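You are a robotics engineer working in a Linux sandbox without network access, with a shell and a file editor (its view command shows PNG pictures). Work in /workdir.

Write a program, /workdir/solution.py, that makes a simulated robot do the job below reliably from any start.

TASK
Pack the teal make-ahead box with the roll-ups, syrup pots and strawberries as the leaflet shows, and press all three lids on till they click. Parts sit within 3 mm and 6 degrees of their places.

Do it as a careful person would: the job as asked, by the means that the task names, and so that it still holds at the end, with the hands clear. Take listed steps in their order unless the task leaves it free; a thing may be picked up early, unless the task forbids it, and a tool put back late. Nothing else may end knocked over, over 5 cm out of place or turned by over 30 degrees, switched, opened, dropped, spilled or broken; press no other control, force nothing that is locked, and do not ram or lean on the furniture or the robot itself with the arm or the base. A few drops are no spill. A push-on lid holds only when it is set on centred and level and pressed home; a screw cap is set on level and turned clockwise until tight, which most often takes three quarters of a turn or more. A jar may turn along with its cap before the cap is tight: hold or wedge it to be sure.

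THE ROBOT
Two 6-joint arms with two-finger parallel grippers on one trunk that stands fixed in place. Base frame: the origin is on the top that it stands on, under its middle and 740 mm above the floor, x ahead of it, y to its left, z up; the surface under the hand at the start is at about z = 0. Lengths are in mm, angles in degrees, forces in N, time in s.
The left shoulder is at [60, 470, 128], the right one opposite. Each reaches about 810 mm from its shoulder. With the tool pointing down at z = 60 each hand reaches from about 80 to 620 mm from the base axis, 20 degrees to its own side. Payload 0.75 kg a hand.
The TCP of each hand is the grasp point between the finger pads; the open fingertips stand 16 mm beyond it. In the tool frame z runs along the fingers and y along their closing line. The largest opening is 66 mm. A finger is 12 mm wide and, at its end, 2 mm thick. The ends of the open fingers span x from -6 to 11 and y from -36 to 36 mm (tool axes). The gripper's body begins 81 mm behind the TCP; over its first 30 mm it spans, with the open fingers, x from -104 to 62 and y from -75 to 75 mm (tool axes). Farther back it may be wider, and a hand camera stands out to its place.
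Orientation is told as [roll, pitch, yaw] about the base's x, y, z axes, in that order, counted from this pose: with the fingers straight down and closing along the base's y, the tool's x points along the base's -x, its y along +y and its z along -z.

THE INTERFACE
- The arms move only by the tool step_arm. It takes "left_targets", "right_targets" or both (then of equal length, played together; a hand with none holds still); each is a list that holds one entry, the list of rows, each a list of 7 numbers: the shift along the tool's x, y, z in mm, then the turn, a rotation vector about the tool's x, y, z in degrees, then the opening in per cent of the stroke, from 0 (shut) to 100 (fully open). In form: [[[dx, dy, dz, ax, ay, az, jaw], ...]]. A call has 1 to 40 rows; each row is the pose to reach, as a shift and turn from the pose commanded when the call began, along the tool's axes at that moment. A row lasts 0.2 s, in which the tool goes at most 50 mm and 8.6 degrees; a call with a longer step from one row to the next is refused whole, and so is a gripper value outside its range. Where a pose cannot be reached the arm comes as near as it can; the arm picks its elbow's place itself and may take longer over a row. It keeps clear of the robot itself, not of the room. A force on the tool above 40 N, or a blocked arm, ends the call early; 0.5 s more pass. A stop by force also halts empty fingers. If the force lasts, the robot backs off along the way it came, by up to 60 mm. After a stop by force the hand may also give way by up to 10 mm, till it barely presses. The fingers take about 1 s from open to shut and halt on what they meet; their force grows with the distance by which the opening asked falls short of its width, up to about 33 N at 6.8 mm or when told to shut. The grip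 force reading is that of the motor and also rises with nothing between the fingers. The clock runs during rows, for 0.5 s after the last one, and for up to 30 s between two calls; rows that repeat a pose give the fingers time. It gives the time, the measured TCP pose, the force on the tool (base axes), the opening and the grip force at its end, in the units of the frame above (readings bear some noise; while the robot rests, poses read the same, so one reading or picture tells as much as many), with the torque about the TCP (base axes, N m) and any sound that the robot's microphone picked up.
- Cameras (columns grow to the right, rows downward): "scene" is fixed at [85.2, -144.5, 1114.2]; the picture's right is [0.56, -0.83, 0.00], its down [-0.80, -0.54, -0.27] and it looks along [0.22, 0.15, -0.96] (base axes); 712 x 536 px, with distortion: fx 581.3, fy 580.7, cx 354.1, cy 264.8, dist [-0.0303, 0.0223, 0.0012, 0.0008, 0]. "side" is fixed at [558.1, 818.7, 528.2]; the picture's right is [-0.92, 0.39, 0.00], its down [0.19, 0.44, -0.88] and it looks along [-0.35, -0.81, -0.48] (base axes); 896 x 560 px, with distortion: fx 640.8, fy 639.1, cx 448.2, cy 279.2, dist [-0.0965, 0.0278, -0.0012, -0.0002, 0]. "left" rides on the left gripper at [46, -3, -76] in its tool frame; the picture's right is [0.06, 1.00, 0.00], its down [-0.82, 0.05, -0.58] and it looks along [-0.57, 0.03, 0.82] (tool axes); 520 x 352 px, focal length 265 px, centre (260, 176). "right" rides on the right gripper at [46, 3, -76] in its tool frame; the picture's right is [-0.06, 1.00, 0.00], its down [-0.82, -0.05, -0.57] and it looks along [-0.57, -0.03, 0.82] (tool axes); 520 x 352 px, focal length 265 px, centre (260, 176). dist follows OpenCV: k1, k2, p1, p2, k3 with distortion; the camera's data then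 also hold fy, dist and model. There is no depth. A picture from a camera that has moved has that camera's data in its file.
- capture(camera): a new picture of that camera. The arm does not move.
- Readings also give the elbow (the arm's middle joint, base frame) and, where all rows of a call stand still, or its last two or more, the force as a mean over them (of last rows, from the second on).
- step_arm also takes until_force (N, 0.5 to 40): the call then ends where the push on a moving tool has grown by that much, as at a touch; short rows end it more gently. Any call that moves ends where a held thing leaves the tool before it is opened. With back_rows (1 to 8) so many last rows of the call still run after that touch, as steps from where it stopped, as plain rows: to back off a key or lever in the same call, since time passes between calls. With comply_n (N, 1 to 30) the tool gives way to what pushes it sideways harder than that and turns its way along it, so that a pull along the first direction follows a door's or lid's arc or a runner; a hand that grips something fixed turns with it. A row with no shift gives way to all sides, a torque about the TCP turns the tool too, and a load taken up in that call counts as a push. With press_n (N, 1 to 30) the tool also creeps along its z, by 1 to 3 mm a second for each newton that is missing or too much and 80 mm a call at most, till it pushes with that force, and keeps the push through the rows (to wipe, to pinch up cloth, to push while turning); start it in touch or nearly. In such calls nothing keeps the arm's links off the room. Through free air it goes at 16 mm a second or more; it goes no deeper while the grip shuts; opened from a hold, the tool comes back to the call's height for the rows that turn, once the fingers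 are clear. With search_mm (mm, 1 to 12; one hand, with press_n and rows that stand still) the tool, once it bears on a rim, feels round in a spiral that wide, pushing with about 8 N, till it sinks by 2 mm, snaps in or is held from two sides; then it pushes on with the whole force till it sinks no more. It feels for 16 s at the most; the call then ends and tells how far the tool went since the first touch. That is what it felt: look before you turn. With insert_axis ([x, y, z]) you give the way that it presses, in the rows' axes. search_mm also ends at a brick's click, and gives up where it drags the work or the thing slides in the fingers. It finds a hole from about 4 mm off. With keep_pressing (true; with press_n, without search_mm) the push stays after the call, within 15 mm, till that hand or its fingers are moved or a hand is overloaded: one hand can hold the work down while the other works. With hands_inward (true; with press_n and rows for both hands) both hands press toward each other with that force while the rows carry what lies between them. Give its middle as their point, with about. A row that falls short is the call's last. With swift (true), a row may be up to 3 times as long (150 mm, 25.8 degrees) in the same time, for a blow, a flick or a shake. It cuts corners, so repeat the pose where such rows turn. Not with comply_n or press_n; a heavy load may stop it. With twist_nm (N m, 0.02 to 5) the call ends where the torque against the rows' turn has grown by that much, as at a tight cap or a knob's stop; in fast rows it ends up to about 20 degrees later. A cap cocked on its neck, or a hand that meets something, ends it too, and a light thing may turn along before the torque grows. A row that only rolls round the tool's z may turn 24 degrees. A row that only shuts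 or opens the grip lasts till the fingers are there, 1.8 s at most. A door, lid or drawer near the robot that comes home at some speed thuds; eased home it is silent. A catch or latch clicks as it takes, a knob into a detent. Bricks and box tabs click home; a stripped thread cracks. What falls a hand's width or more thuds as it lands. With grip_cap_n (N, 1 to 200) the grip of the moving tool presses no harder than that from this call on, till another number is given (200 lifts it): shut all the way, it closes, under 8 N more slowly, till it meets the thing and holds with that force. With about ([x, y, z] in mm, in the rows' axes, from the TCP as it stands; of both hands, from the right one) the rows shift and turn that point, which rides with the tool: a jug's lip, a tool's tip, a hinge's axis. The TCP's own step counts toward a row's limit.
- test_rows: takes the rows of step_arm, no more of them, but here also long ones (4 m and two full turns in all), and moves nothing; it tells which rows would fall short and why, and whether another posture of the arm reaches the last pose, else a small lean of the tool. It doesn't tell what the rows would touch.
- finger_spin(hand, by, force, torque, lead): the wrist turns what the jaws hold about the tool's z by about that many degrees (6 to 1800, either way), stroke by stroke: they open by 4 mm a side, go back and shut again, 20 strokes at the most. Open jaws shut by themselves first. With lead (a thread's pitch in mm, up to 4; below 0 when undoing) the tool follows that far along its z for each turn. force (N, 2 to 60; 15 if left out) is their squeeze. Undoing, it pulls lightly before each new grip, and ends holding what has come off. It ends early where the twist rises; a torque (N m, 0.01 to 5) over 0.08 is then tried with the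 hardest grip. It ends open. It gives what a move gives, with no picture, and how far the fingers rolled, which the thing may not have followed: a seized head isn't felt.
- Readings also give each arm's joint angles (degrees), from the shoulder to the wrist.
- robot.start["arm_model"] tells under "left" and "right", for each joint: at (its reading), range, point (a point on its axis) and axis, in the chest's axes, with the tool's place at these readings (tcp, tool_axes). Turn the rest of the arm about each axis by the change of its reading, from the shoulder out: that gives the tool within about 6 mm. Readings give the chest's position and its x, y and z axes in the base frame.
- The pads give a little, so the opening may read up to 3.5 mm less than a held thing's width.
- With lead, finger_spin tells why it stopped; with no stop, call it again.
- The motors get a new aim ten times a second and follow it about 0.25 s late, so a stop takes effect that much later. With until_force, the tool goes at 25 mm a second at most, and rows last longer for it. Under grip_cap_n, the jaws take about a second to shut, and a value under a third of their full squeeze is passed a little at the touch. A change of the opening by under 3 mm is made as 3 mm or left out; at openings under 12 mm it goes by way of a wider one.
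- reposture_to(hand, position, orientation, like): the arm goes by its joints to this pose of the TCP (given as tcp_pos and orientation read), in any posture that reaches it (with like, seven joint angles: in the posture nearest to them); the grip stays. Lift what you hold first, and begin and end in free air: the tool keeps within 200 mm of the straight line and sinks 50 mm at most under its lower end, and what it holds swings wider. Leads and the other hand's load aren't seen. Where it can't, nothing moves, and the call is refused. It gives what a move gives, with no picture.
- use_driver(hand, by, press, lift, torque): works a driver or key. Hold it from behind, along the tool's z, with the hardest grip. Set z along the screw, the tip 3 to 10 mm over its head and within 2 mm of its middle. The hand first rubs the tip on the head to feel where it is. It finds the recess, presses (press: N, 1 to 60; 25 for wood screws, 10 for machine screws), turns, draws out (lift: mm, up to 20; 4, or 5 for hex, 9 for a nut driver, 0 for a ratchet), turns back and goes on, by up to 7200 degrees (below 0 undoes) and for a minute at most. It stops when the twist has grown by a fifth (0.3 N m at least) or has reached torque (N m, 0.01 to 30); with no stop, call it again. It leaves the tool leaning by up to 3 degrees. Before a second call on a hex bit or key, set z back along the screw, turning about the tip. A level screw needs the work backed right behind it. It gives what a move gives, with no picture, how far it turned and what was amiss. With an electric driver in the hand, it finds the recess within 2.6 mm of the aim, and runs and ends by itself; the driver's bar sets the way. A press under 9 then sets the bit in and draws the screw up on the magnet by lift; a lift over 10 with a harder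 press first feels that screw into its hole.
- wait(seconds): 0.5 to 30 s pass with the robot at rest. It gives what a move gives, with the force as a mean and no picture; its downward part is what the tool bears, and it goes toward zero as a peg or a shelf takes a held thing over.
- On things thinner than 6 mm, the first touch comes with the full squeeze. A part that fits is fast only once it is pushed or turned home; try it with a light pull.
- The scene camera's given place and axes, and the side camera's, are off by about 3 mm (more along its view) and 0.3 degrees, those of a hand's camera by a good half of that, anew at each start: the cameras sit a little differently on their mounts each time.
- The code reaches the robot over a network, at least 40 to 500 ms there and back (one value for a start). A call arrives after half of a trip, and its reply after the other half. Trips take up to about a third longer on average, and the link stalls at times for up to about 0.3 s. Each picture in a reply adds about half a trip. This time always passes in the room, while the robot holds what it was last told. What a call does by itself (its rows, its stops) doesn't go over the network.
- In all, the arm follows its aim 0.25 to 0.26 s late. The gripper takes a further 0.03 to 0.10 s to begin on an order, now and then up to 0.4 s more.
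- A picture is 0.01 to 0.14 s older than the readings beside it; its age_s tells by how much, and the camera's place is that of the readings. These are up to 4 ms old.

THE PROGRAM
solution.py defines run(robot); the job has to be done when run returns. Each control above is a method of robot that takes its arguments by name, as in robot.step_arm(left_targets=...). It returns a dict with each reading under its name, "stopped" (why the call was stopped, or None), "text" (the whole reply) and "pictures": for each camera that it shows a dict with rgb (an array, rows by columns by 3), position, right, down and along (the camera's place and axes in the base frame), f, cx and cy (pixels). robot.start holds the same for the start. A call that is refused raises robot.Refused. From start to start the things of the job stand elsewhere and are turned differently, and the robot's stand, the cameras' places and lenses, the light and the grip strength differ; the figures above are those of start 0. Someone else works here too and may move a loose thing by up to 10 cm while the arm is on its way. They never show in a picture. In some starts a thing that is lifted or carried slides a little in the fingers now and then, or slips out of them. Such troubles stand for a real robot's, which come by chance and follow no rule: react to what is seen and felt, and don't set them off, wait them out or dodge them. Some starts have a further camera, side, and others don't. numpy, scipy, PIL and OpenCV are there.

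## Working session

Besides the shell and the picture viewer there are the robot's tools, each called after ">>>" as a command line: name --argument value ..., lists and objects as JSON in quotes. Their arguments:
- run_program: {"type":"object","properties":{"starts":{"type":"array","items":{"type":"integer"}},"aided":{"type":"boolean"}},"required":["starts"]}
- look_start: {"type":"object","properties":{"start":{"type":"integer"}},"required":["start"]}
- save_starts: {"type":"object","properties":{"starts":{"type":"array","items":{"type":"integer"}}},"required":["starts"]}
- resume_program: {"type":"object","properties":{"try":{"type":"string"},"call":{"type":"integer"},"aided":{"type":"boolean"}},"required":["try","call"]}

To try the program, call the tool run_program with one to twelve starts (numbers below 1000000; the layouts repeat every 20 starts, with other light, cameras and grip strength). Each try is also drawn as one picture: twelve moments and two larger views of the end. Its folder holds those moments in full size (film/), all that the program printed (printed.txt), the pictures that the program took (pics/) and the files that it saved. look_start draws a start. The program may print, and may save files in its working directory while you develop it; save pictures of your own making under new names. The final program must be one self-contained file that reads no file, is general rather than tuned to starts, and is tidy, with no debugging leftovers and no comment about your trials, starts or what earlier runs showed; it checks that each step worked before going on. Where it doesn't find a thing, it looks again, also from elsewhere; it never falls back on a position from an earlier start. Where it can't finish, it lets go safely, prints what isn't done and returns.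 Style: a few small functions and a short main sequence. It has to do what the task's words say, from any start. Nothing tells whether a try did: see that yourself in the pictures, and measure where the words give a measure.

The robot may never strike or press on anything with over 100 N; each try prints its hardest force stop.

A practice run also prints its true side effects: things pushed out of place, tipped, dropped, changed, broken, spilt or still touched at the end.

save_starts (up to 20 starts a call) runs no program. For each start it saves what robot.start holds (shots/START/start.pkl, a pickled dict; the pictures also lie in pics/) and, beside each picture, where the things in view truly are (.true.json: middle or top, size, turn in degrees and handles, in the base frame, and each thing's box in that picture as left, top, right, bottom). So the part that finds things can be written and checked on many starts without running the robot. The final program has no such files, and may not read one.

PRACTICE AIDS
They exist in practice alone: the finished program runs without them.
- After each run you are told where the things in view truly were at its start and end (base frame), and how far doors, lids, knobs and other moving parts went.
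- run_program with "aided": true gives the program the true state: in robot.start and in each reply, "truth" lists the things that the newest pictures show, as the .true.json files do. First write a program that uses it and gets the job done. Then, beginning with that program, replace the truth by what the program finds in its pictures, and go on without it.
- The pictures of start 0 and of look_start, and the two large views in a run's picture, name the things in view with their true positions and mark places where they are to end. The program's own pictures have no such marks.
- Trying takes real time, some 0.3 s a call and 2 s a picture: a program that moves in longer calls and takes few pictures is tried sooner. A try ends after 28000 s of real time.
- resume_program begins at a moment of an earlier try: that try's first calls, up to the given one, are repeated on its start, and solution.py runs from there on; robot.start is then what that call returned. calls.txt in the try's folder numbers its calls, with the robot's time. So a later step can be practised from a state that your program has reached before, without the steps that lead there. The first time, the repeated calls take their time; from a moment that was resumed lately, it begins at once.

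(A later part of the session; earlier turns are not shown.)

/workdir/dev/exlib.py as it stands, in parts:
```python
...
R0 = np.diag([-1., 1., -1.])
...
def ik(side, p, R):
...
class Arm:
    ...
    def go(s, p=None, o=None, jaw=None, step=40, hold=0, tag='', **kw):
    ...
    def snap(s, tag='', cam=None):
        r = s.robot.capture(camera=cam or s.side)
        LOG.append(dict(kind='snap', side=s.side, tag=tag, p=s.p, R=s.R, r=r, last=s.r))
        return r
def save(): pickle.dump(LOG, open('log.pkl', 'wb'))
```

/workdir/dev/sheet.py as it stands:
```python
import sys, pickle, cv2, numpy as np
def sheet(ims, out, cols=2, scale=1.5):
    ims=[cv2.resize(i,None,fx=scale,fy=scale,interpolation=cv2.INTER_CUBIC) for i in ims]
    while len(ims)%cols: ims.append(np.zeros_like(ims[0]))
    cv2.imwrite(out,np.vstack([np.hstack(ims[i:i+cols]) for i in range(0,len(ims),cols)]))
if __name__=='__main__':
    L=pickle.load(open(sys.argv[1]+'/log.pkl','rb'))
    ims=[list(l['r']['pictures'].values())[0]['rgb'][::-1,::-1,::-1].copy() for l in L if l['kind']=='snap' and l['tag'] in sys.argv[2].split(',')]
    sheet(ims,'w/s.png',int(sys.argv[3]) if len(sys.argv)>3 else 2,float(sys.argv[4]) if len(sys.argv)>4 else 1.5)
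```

View /workdir/w/s.png

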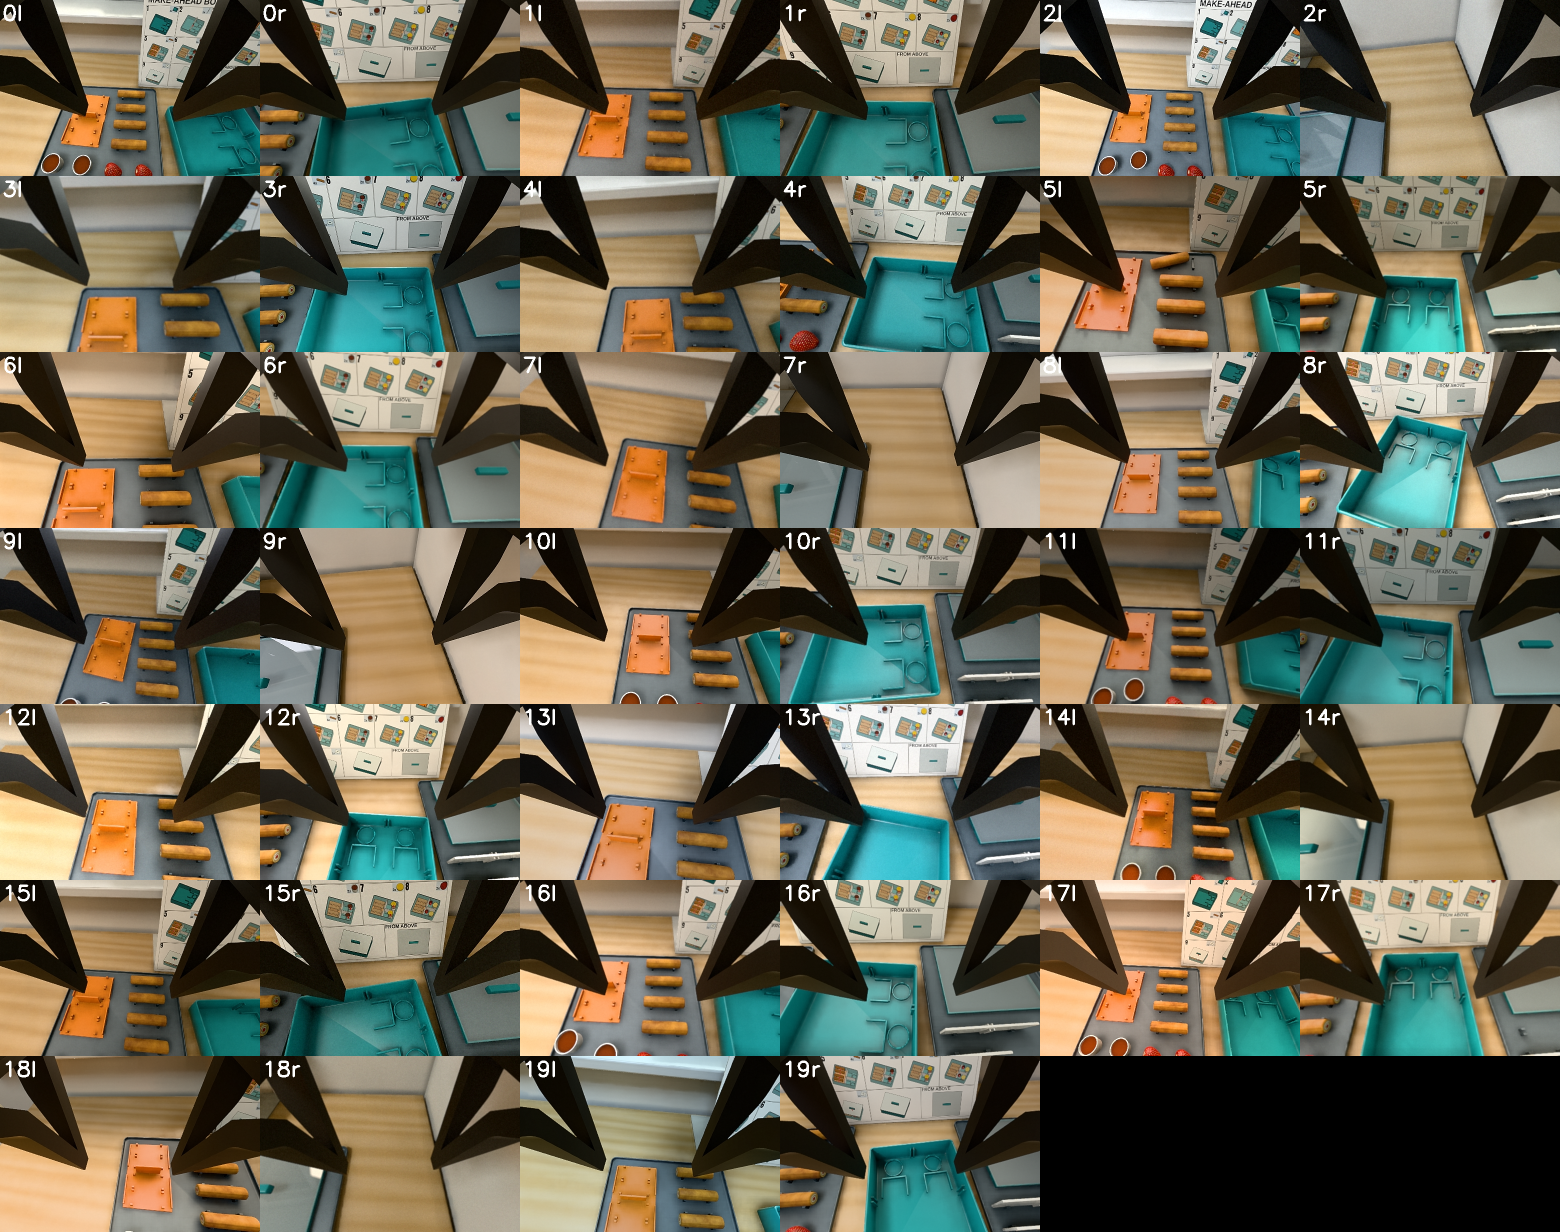

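View /workdir/w/s1.png

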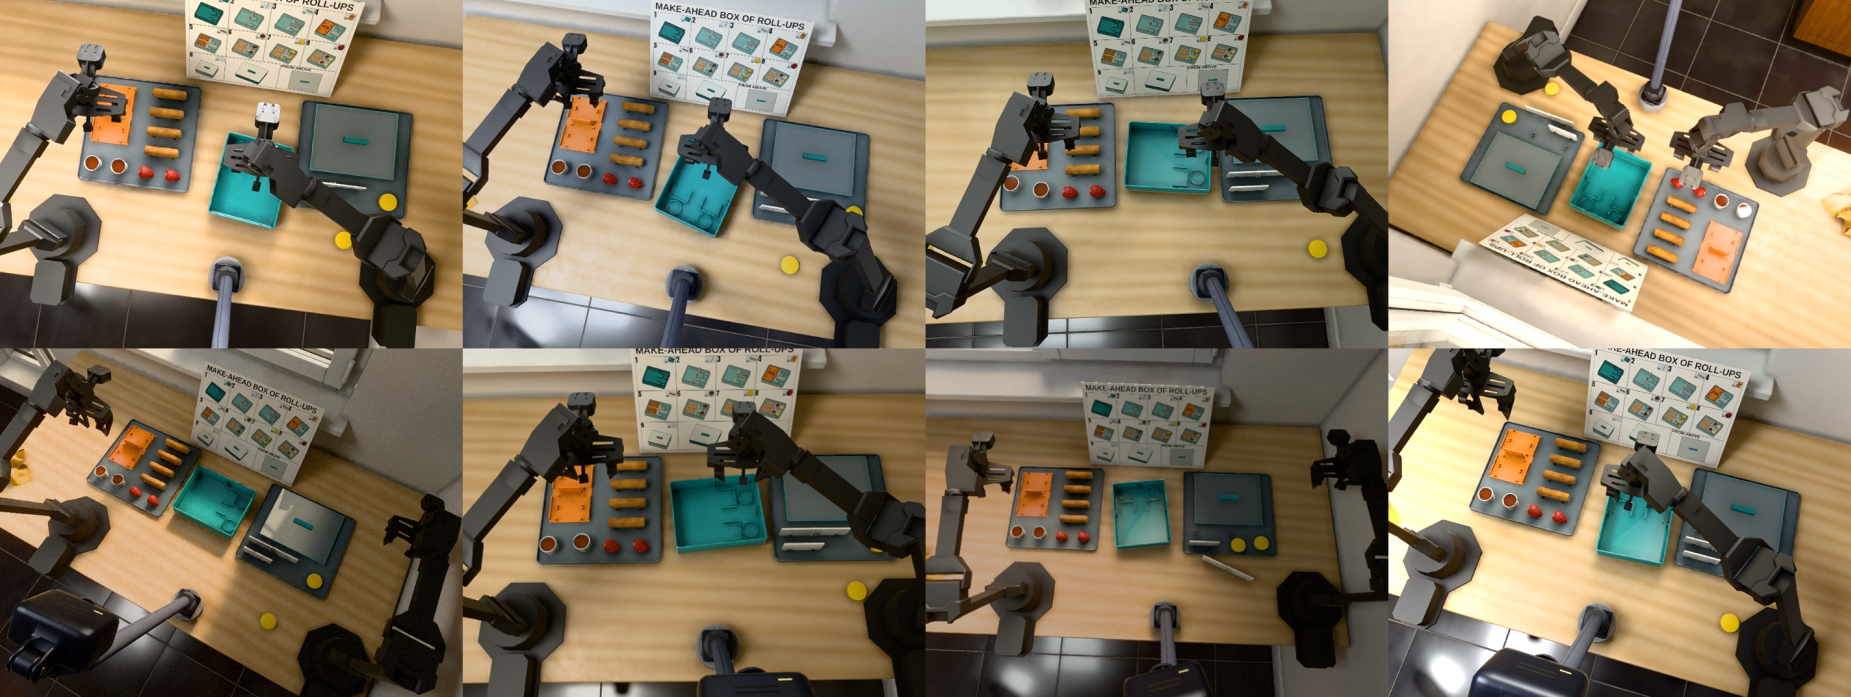

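```bash
cd /workdir; cat > dev/ex2.py <<'EOF'
def run(robot):
    L, R = Arm(robot, 'left'), Arm(robot, 'right')
    rng = np.random.default_rng(0)
    L.go([350, 400, 220], [0, 0, 0]); R.go([350, -400, 220], [0, 0, 0])
    R.snap('scene', 'scene')
    for A, home in ((R, [350, -400, 220]), (L, [350, 400, 220])):
        sg = 1 if A is L else -1
        A.go([280, sg*100, 200], [0, 0, 0])
        for yaw in (0, 45, 90, 135, 60, -10, -60, -110, -40):
            yaw *= -sg
            for k in range(3):
                for _ in range(100):
                    tilt = Rot.from_euler('xy', [rng.uniform(-12, 12), rng.uniform(-5, 28)], degrees=True).as_matrix()
                    Rr = Rot.from_euler('z', yaw + rng.uniform(-10, 10), degrees=True).as_matrix() @ tilt @ R0
                    z = [170, 120, 95][k]
                    ray = Rr @ np.array([-0.36, 0, 0.93]); cam = np.array([266, -33, 20]) + rng.uniform(-25, 25, 3) * [1, 1, 0]
                    off = Rr @ np.array([46, 0, -76]); t = (z + off[2] - 20) / -ray[2]
                    p = cam - ray * t - off
                    q, d = ik(A.side, p, Rr)
                    if q is not None and d < 598 and q[4] < 122 and p[0] > 170: break
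                else: continue
                if A.go(p, Rr, hold=2): A.snap('box')
        A.go([280, sg*100, 200], [0, 0, 0])
        if A is R:
            R.go([280, -40, 110], [0, 0, 0], hold=2)
            for ax in range(3):
                for s in [1] * 6 + [-1] * 12 + [1] * 6:
                    p = R.p.copy(); p[ax] += s * 1.5
                    R.go(p, tag='step%d' % ax)
            R.go([280, -100, 200], [0, 0, 0])
        A.go(home, [0, 0, 0])
    # parts
    for p, o in [([230, -235, 90], [0, 0, 0]), ([200, -225, 60], [0, -25, 0]), ([250, -260, 85], [0, 0, 0]), ([275, -260, 80], [0, 20, 0]), ([283, -300, 80], [0, 0, 70]), ([283, -280, 80], [0, 20, 90]), ([243, -240, 80], [0, 10, 90]), ([300, -260, 80], [0, 0, 160]), ([340, -260, 70], [0, -15, 170]), ([415, -315, 100], [0, 0, 90]), ([415, -315, 160], [0, 20, 80]), ([415, -315, 160], [0, 20, 0]), ([400, -315, 70], [0, 0, 0]), ([255, -425, 50], [0, 0, 0]), ([215, -425, 40], [0, -30, 0])]:
        if R.go(p, o, hold=2): R.snap('rparts')
    R.go([350, -400, 220], [0, 0, 0])
    for p, o in [([410, 380, 140], [0, 25, 0]), ([380, 380, 80], [0, 10, 0]), ([340, 380, 70], [0, -10, 0]), ([410, 390, 100], [0, 20, -90]), ([380, 420, 70], [0, 0, -90]), ([440, 420, 70], [0, 0, -100]), ([400, 260, 80], [0, 0, -90]), ([372, 300, 65], [0, -25, -90]), ([310, 225, 70], [0, 15, 0]), ([253, 185, 65], [0, 25, 0]), ([215, 185, 50], [0, -25, 0]), ([253, 205, 65], [0, 10, -90]), ([260, 335, 70], [0, 20, 0]), ([215, 335, 55], [0, -30, 0])]:
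        if L.go(p, o, hold=2): L.snap('lparts')
    L.go([350, 400, 220], [0, 0, 0])
    R.go([450, -200, 220], [0, 0, 0])
    for p, o in [([540, -165, 150], [0, -12, 0]), ([565, -165, 135], [0, -12, 0]), ([555, -150, 140], [8, -12, 0])]:
        if R.go(p, o, hold=2): R.snap('leaf')
    save()
EOF
cat dev/exlib.py dev/ex2.py > solution.py
```

```text
(no output)
```

>>> run_program --starts '[12]' --aided true

```text
start 12: the program ran to its end; ended at 341 s after 258 calls; force stops 0; side effects: none; picture: runs/005_start12/film.png
truly, at the start (base frame, mm): make-ahead box middle [266.0, -33.0, 28.0], turned -7.0 degrees; long divider middle [283.0, -260.0, 27.0], turned -90.0 degrees; short divider middle [243.0, -225.0, 27.0], turned -90.0 degrees; roll-up rack middle [410.0, 380.0, 24.0], turned -90.0 degrees; french toast roll-up middle [484.0, 225.0, 22.0], turned -90.0 degrees; french toast roll-up middle [428.0, 225.0, 22.0], turned -90.0 degrees; french toast roll-up middle [372.0, 225.0, 22.0], turned -90.0 degrees; french toast roll-up middle [316.0, 225.0, 22.0], turned -90.0 degrees; syrup pot middle [260.0, 410.0, 21.0], turned -90.0 degrees; garnish strawberry middle [253.0, 260.0, 21.0], turned -90.0 degrees; syrup pot middle [260.0, 335.0, 21.0], turned -90.0 degrees; garnish strawberry middle [253.0, 185.0, 21.0], turned -90.0 degrees; syrup pot lid middle [135.0, -312.0, 5.0], turned -47.0 degrees; syrup pot lid middle [255.0, -425.0, 9.0], turned -90.0 degrees; make-ahead box lid middle [415.0, -315.0, 18.0], turned -90.0 degrees; roll-up tray middle [365.0, 295.0, 9.0], turned -90.0 degrees
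truly, at the end (base frame, mm): make-ahead box middle [266.0, -33.0, 28.0], turned -7.0 degrees; long divider middle [283.0, -260.0, 27.0], turned -90.0 degrees; short divider middle [243.0, -225.0, 27.0], turned -90.0 degrees; roll-up rack middle [410.0, 380.0, 24.0], turned -90.0 degrees; french toast roll-up middle [484.0, 225.0, 22.0], turned -90.0 degrees; french toast roll-up middle [428.0, 225.0, 22.0], turned -90.0 degrees; french toast roll-up middle [372.0, 225.0, 22.0], turned -90.0 degrees; french toast roll-up middle [316.0, 225.0, 22.0], turned -90.0 degrees; syrup pot middle [260.0, 410.0, 21.0], turned -90.0 degrees; garnish strawberry middle [253.0, 260.0, 21.0], turned -90.0 degrees; syrup pot middle [260.0, 335.0, 21.0], turned -90.0 degrees; garnish strawberry middle [253.0, 185.0, 21.0], turned -90.0 degrees; syrup pot lid middle [135.0, -312.0, 5.0], turned -47.0 degrees; syrup pot lid middle [255.0, -425.0, 9.0], turned -90.0 degrees; make-ahead box lid middle [415.0, -315.0, 18.0], turned -90.0 degrees; make-ahead box leaflet middle [636.0, -25.0, 133.0], turned -91.0 degrees
4, -1.7] open 66.0 0.0 []
 right t 284.4 cmd [ 215. -425.   40.] err [ 6.2 -1.7  2.2] [ 0.6  5.5 -0.3] F [0.9, 0.5, 0.0] open 66.0 0.1 ["right hand out of reach, approached as far as the arm can: row 4 (row 4: the arm would meet the robot's body; short by 7.0 mm and 5.0 degrees)"]
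 right t 287.0 cmd [ 350. -400.  220.] err [-2.7  1.  -6. ] [-0.3 -0.2  0.5] F [-1.5, -0.6, -1.2] open 66.0 0.0 []
 left t 289.1 cmd [410. 380. 140.] err [-5.4  0.9  0. ] [-2.  0.  0.] F [-4.3, 1.1, -0.5] open 66.0 0.1 []
 left t 291.3 cmd [380. 380.  80.] err [-0.8 -3.5 -4.1] [-2.   0.7  0.3] F [3.4, 0.3, 0.2] open 66.0 0.1 []
 left t 293.7 cmd [340. 380.  70.] err [-0.7 -1.3 -0.4] [-2.2  0.4  0.1] F [2.7, -1.3, 0.5] open 66.0 0.0 []
 left t 297.9 cmd [410. 390. 100.] err [-5.2 -0.2  1.3] [-2.5 -0.   0.3] F [-2.6, 0.3, -0.5] open 66.0 0.2 []
 left t 300.4 cmd [380. 420.  70.] err [-0.6 -1.5 -3.1] [-2.   0.5 -0.1] F [3.5, 0.5, 0.2] open 66.0 0.1 []
 left t 302.7 cmd [440. 420.  70.] err [-7.  -0.2  1. ] [-2.2  0.2  0.4] F [-2.1, 1.1, -0.2] open 66.0 0.0 []
 left t 305.5 cmd [400. 260.  80.] err [-2.9 -0.1  4.6] [-2.   0.  -0.2] F [-3.6, 1.4, -0.4] open 66.0 0.1 []
 left t 308.1 cmd [372. 300.  65.] err [-1.4 -1.9  1.5] [-1.6  0.5 -0.1] F [2.8, -0.7, -0.1] open 66.0 0.1 []
 left t 312.5 cmd [310. 225.  70.] err [-2.5  1.8  5.7] [-1.8 -0.4 -0.2] F [-1.6, 1.7, -0.2] open 66.0 0.2 []
 left t 314.8 cmd [253. 185.  65.] err [-4.1  2.9  5.3] [-1.5 -0.5 -0.3] F [-2.4, 2.0, -0.6] open 66.0 0.0 []
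 left t 318.0 cmd [215. 185.  50.] err [ 0.2 -2.4  5.3] [-1.4 -0.4  0. ] F [-0.5, -1.6, -0.2] open 66.0 0.0 []
 left t 322.2 cmd [253. 205.  65.] err [-2.9  0.6  6.4] [-1.6 -0.3  0.4] F [-1.0, 2.2, -0.2] open 66.0 0.1 []
 left t 326.4 cmd [260. 335.  70.] err [ 1.7 -1.9  0.5] [-1.8 -0.3 -0.7] F [2.1, -1.4, -0.7] open 66.0 0.0 []
 left t 329.8 cmd [215. 335.  55.] err [-0.6 -2.3  3. ] [-2.1 -0.4  0.3] F [1.5, -0.9, -0.4] open 66.0 0.0 []
 left t 332.4 cmd [350. 400. 220.] err [-5.1  6.7 -0.9] [-2.  -0.1  0.2] F [-1.4, -0.4, 0.3] open 66.0 0.0 []
 right t 334.5 cmd [ 450. -200.  220.] err [-8.4 -1.2 -2.8] [-0.5  0.1  0.7] F [-2.3, -1.5, -1.4] open 66.0 0.0 []
 right t 336.4 cmd [ 540. -165.  150.] err [-6.3  0.  -3.2] [-0.5  0.6  0.4] F [-4.0, -1.8, -1.0] open 66.0 0.0 []
 right t 338.6 cmd [ 565. -165.  135.] err [-3.7 -1.1 -4.4] [-0.5  0.3  0.1] F [-4.9, -3.9, -1.0] open 66.0 0.1 []
 right t 340.6 cmd [ 555. -150.  140.] err [ -3.8   2.2 -18.7] [-1.4  1.2  0.3] F [4.7, 4.0, 1.2] open 66.0 0.0 []
```

```bash
cd /workdir; python3 -c "
import pickle,numpy as np
np.set_printoptions(precision=1,suppress=True,linewidth=200)
L=pickle.load(open('runs/005_start12/log.pkl','rb'))
for l in L:
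    if l['tag'] in('step0','step2'):
        r=l['r']; print(l['tag'],l['p'],r['right_tcp_pos'],r['right_joint angles'],r['right_contact_force'])
" | cut -c1-150; python3 dev/sheet.py runs/005_start12 leaf 3 1.25
```

```text
step0 [281.5 -40.  110. ] [279.7, -46.1, 108.6] [62.6, 26.2, 0.0, 75.9, 0.1, 78.5, 62.6] [-1.9, -2.4, -0.6]
step0 [283. -40. 110.] [280.5, -44.4, 108.8] [62.6, 26.4, 0.0, 75.4, 0.1, 78.5, 62.6] [-1.8, -2.6, -0.1]
step0 [284.5 -40.  110. ] [281.0, -44.4, 108.8] [62.5, 26.5, 0.0, 75.4, 0.1, 78.5, 62.6] [-1.5, -2.9, -0.9]
step0 [286. -40. 110.] [282.7, -43.8, 109.1] [62.4, 26.7, 0.0, 75.0, 0.1, 78.6, 62.4] [-0.9, -2.9, -0.8]
step0 [287.5 -40.  110. ] [283.7, -43.2, 109.3] [62.3, 26.8, 0.0, 74.7, 0.1, 78.7, 62.4] [-1.8, -2.8, -1.4]
step0 [289. -40. 110.] [285.8, -42.9, 108.7] [62.1, 27.1, 0.0, 74.3, 0.1, 78.8, 62.2] [-1.8, -2.5, -0.6]
step0 [287.5 -40.  110. ] [286.2, -43.0, 108.7] [62.1, 27.1, 0.0, 74.3, 0.1, 78.8, 62.2] [-1.1, -1.6, 0.8]
step0 [286. -40. 110.] [286.2, -42.8, 108.6] [62.1, 27.1, 0.0, 74.3, 0.1, 78.8, 62.2] [0.6, 0.5, 0.5]
step0 [284.5 -40.  110. ] [284.8, -42.4, 108.4] [62.2, 27.1, 0.0, 74.3, 0.1, 78.8, 62.3] [0.6, 1.1, 1.0]
step0 [283. -40. 110.] [282.5, -42.2, 107.4] [62.5, 27.1, 0.0, 74.5, 0.0, 78.7, 62.6] [0.7, 1.6, -0.3]
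step0 [281.5 -40.  110. ] [281.7, -42.0, 107.1] [62.6, 27.1, 0.0, 74.6, 0.0, 78.7, 62.7] [0.9, 2.1, 0.6]
step0 [280. -40. 110.] [280.9, -41.8, 107.0] [62.7, 27.1, 0.0, 74.6, 0.0, 78.7, 62.8] [0.4, 0.9, 0.8]
step0 [278.5 -40.  110. ] [280.8, -41.8, 106.9] [62.7, 27.1, 0.0, 74.7, 0.0, 78.7, 62.8] [1.2, 1.8, 0.4]
step0 [277. -40. 110.] [278.5, -41.9, 105.7] [63.0, 27.1, 0.0, 74.9, 0.0, 78.7, 63.1] [1.0, 1.3, 0.9]
step0 [275.5 -40.  110. ] [276.3, -42.1, 103.7] [63.2, 27.1, 0.0, 75.3, 0.0, 78.5, 63.3] [0.6, 2.7, 0.7]
step0 [274. -40. 110.] [274.6, -42.5, 102.3] [63.3, 27.1, 0.0, 75.7, 0.0, 78.4, 63.4] [1.8, 2.4, 1.7]
step0 [272.5 -40.  110. ] [272.9, -43.2, 100.0] [63.5, 27.1, 0.0, 76.1, 0.0, 78.2, 63.6] [2.2, 3.4, 0.2]
step0 [271. -40. 110.] [272.0, -43.0, 100.0] [63.6, 27.0, 0.0, 76.2, 0.0, 78.1, 63.7] [2.1, 3.6, -0.5]
step0 [272.5 -40.  110. ] [271.8, -43.0, 100.2] [63.6, 27.0, 0.0, 76.2, 0.0, 78.1, 63.7] [0.9, 2.4, 0.0]
step0 [274. -40. 110.] [271.9, -42.9, 100.4] [63.6, 27.0, 0.0, 76.2, 0.0, 78.1, 63.7] [-0.5, 1.3, 0.1]
step0 [275.5 -40.  110. ] [272.2, -43.0, 100.6] [63.6, 27.0, 0.0, 76.2, 0.0, 78.1, 63.6] [-1.3, 0.0, -0.2]
step0 [277. -40. 110.] [273.8, -42.4, 101.9] [63.5, 26.9, 0.0, 75.9, 0.0, 78.1, 63.5] [-0.3, -0.2, -1.0]
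step0 [278.5 -40.  110. ] [276.6, -42.7, 103.5] [63.1, 26.9, 0.0, 75.6, 0.0, 78.3, 63.2] [-1.4, -1.6, 0.0]
step0 [280. -40. 110.] [277.0, -41.8, 105.5] [63.1, 26.9, 0.0, 75.2, 0.0, 78.5, 63.2] [-0.3, -1.7, -0.1]
step2 [280.  -40.  111.5] [279.5, -43.4, 109.6] [62.8, 26.5, 0.0, 75.2, 0.0, 78.6, 62.9] [-1.0, -3.7, -0.9]
step2 [280. -40. 113.] [279.5, -43.6, 109.6] [62.8, 26.5, 0.0, 75.2, 0.0, 78.7, 62.9] [-0.9, -2.0, -1.2]
step2 [280.  -40.  114.5] [279.8, -43.4, 111.3] [62.8, 26.5, 0.0, 74.8, 0.0, 79.1, 62.9] [-1.0, -2.4, -0.9]
step2 [280. -40. 116.] [279.7, -43.6, 111.5] [62.8, 26.5, 0.0, 74.7, 0.0, 79.2, 62.9] [-0.7, -2.4, -1.3]
step2 [280.  -40.  117.5] [279.5, -43.9, 111.7] [62.8, 26.5, 0.0, 74.7, 0.0, 79.4, 62.9] [-1.8, -2.8, -2.0]
step2 [280. -40. 119.] [279.6, -43.7, 113.6] [62.8, 26.5, 0.0, 74.4, 0.0, 79.8, 62.9] [-1.6, -2.5, -1.5]
step2 [280.  -40.  117.5] [279.6, -43.6, 114.0] [62.8, 26.5, 0.0, 74.3, 0.0, 79.8, 62.9] [-0.3, -0.8, -0.3]
step2 [280. -40. 116.] [279.8, -42.9, 113.8] [62.8, 26.5, 0.0, 74.3, 0.0, 79.6, 62.9] [-0.1, 0.0, 1.0]
step2 [280.  -40.  114.5] [279.9, -42.7, 113.6] [62.8, 26.5, 0.0, 74.3, 0.0, 79.5, 62.9] [0.6, -1.2, 1.2]
step2 [280. -40. 113.] [280.5, -41.8, 113.2] [62.8, 26.6, 0.0, 74.3, 0.0, 79.2, 62.9] [0.1, 1.2, 1.3]
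step2 [280.  -40.  111.5] [280.3, -41.9, 112.0] [62.8, 26.6, 0.0, 74.6, 0.0, 79.0, 62.9] [1.3, 0.0, 1.3]
step2 [280. -40. 110.] [280.4, -41.6, 111.8] [62.8, 26.6, 0.0, 74.6, 0.0, 78.8, 62.9] [-0.2, -0.7, 1.4]
step2 [280.  -40.  108.5] [280.8, -41.2, 110.7] [62.8, 26.6, 0.0, 74.8, 0.0, 78.5, 62.9] [0.2, 0.9, 0.5]
step2 [280. -40. 107.] [280.4, -41.7, 109.1] [62.8, 26.6, 0.0, 75.0, 0.0, 78.3, 62.9] [0.5, 0.1, 1.2]
step2 [280.  -40.  105.5] [280.2, -41.5, 107.7] [62.8, 26.7, 0.0, 75.2, 0.0, 78.1, 62.9] [-0.3, 0.1, 1.4]
step2 [280. -40. 104.] [280.7, -41.0, 106.2] [62.8, 26.9, 0.0, 75.2, 0.0, 77.9, 62.9] [-0.6, -0.1, 0.6]
step2 [280.  -40.  102.5] [280.6, -40.9, 103.8] [62.8, 27.0, 0.0, 75.5, 0.0, 77.4, 62.9] [-0.9, 0.4, 1.3]
step2 [280. -40. 101.] [280.5, -41.3, 102.1] [62.8, 27.0, 0.0, 75.8, 0.0, 77.1, 62.9] [-0.1, 0.2, 0.5]
step2 [280.  -40.  102.5] [280.4, -41.4, 101.7] [62.8, 27.0, 0.0, 75.9, 0.0, 77.1, 62.9] [-0.2, 0.9, 1.4]
step2 [280. -40. 104.] [280.2, -41.7, 101.6] [62.8, 27.0, 0.0, 75.9, 0.0, 77.2, 62.9] [-0.2, 0.6, -0.4]
step2 [280.  -40.  105.5] [279.9, -42.5, 101.5] [62.8, 27.0, 0.0, 75.9, 0.0, 77.4, 62.9] [0.6, 0.0, 0.3]
step2 [280. -40. 107.] [279.5, -43.3, 101.5] [62.8, 27.0, 0.0, 75.9, 0.0, 77.6, 62.9] [-0.2, -0.5, -0.4]
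step2 [280.  -40.  108.5] [278.8, -44.2, 101.8] [62.8, 27.0, 0.0, 75.9, 0.0, 78.0, 62.9] [0.0, -0.7, -0.6]
step2 [280. -40. 110.] [278.8, -44.6, 102.5] [62.8, 27.0, 0.0, 75.7, 0.0, 78.3, 62.9] [-0.7, -1.1, -0.3]
```

View /workdir/w/s.png

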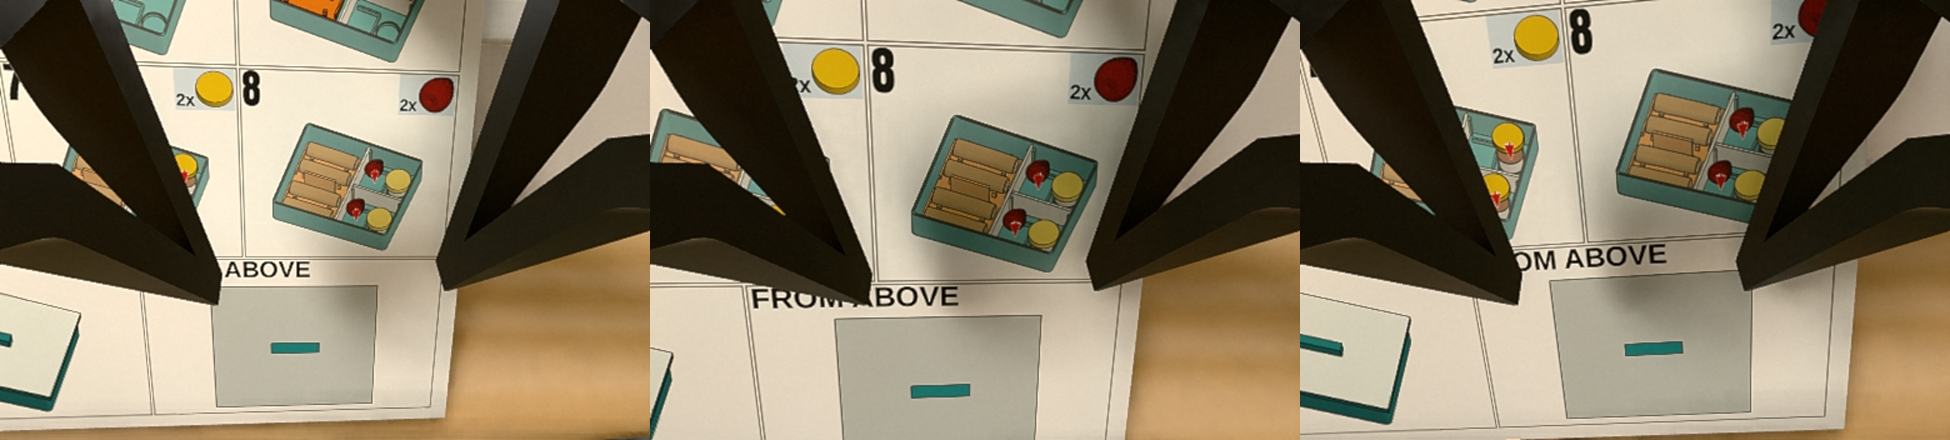

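```bash
cd /workdir; python3 -c "
import cv2,numpy as np
im=cv2.imread('w/s.png')
def c(x,y,w=160): return cv2.resize(im[y-w//2:y+w//2,x-w//2:x+w//2],(600,600),interpolation=cv2.INTER_LANCZOS4)
cv2.imwrite('w/z.png',np.hstack([c(1030,200,120),c(1115,80,70),c(1735,150,120)]))
"; python3 dev/sheet.py runs/005_start12 lparts 4 0.95
```

```text
(no output)
```

View /workdir/w/z.png

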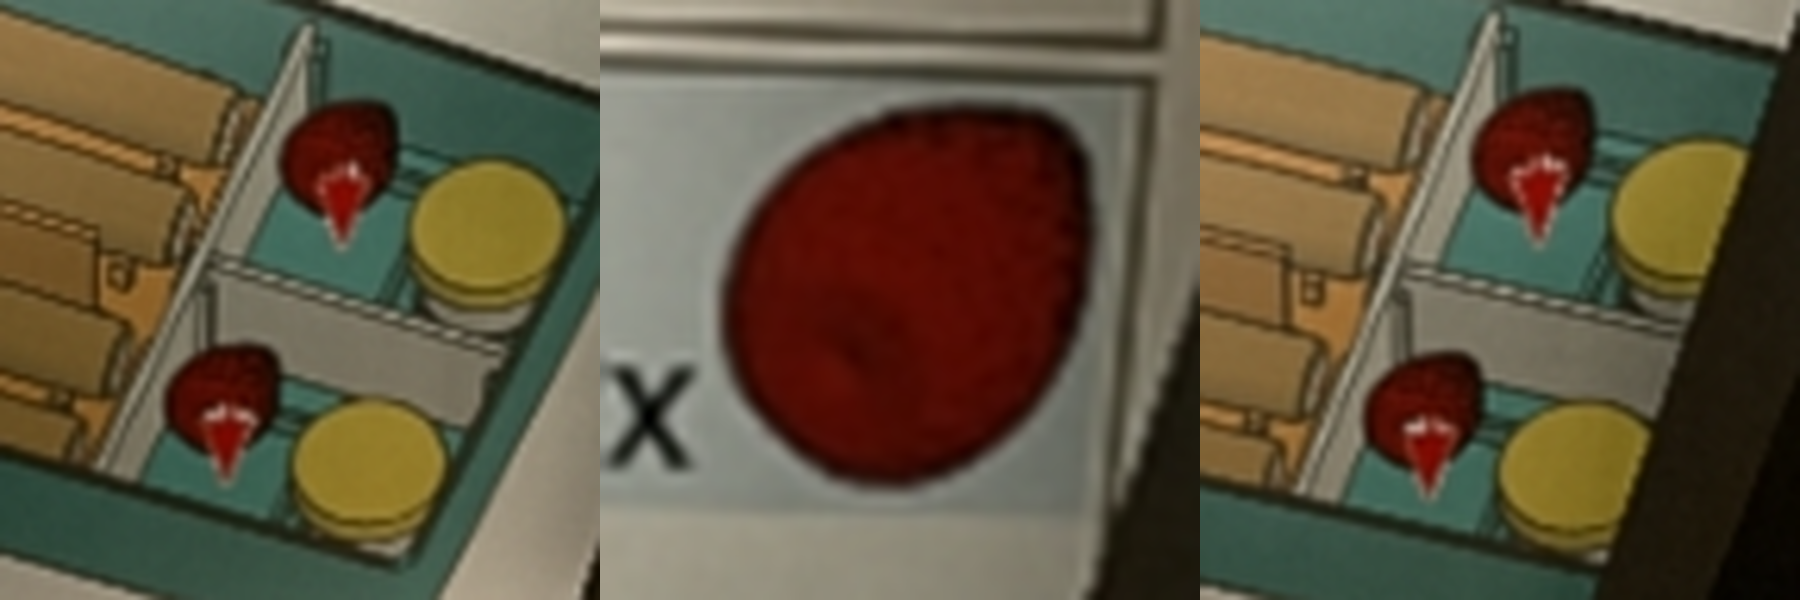

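View /workdir/w/s.png

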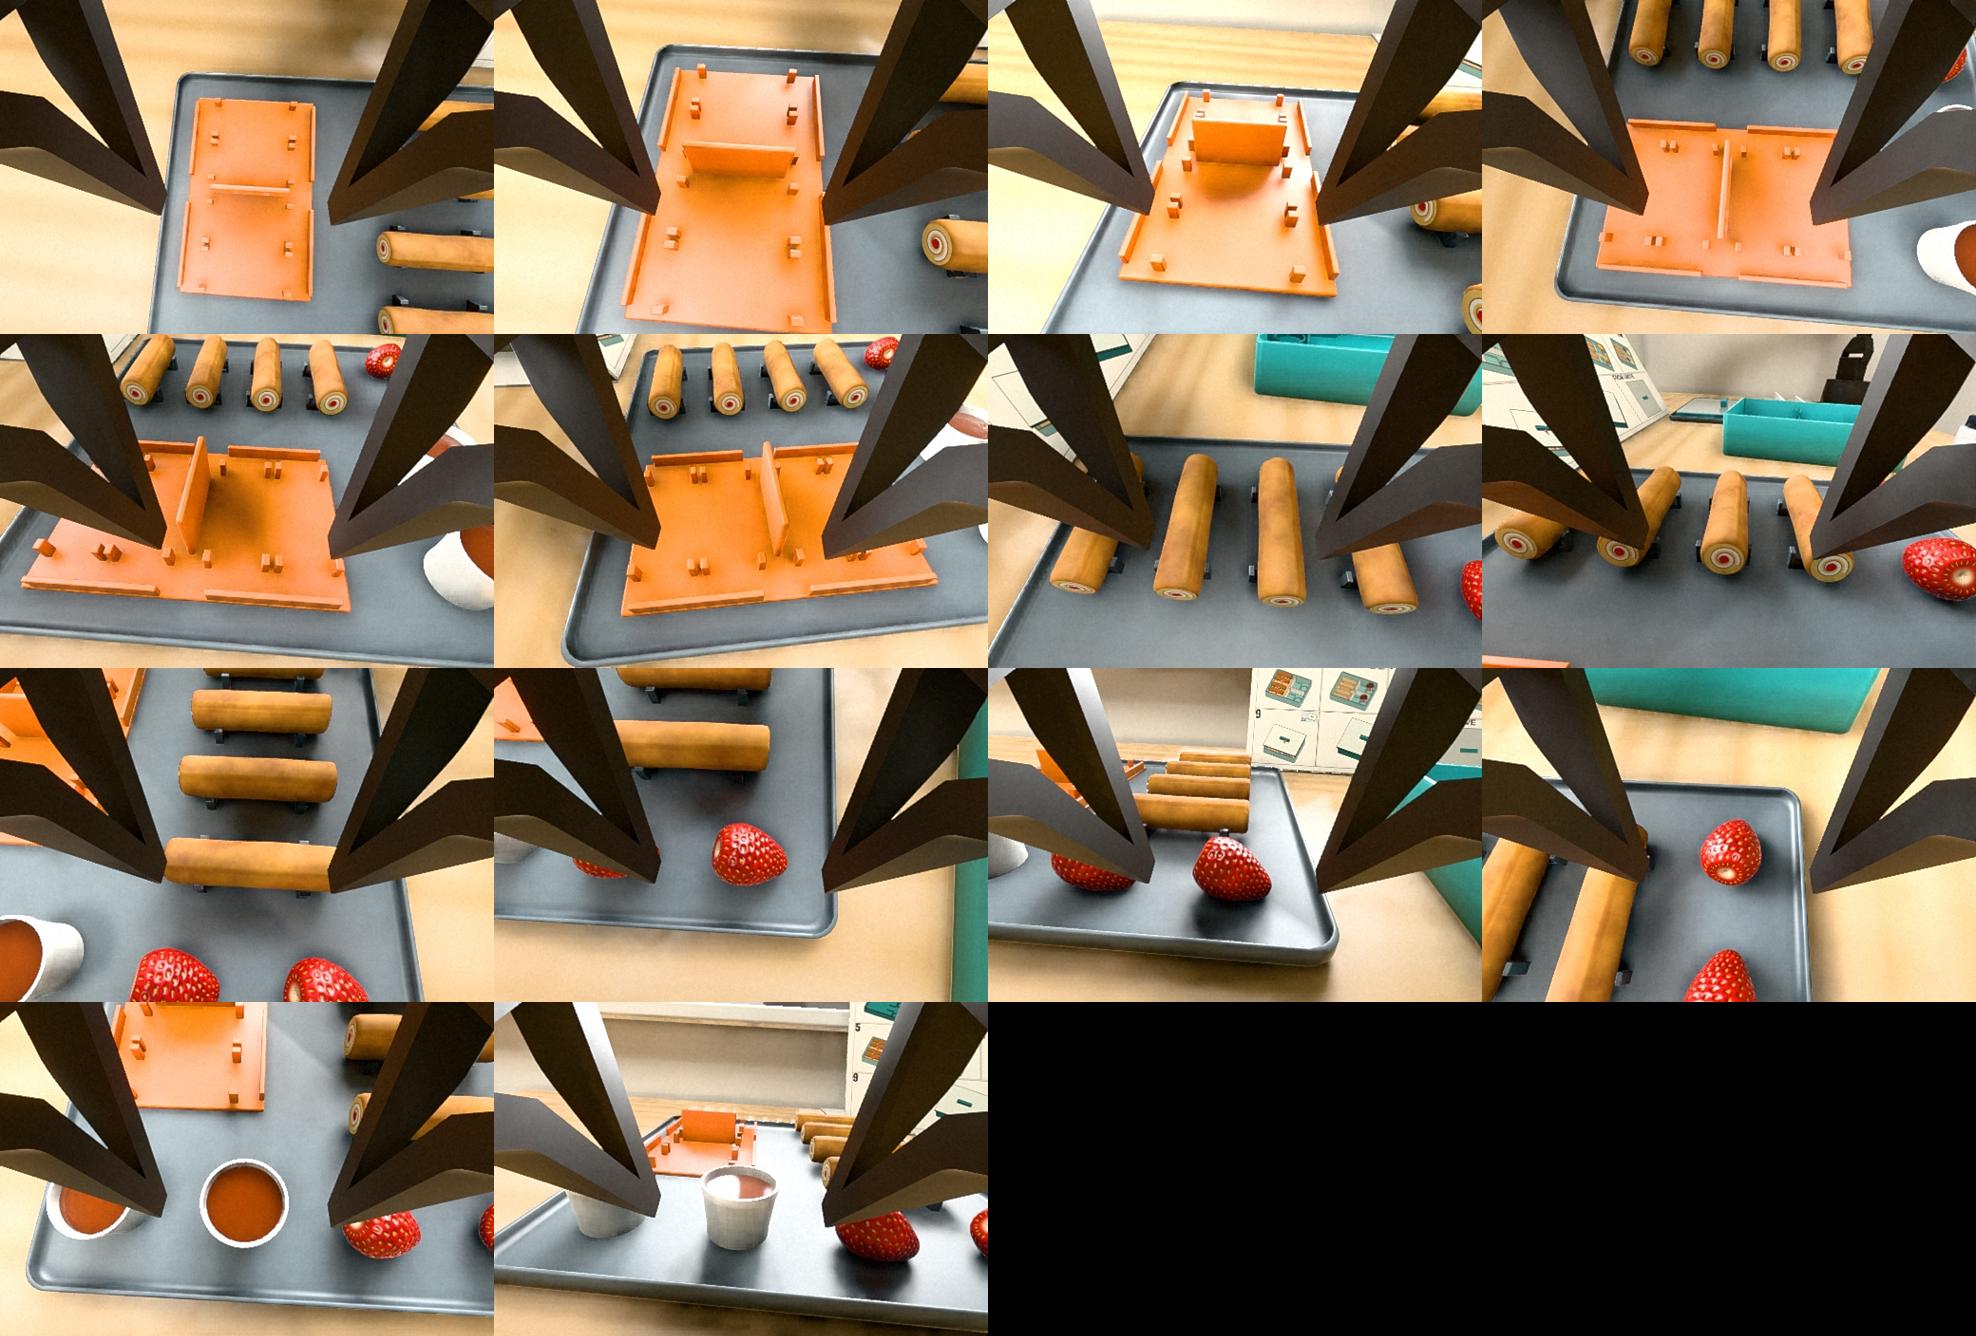

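```bash
cd /workdir; python3 dev/sheet.py runs/005_start12 rparts 4 0.95
```

```text
(no output)
```

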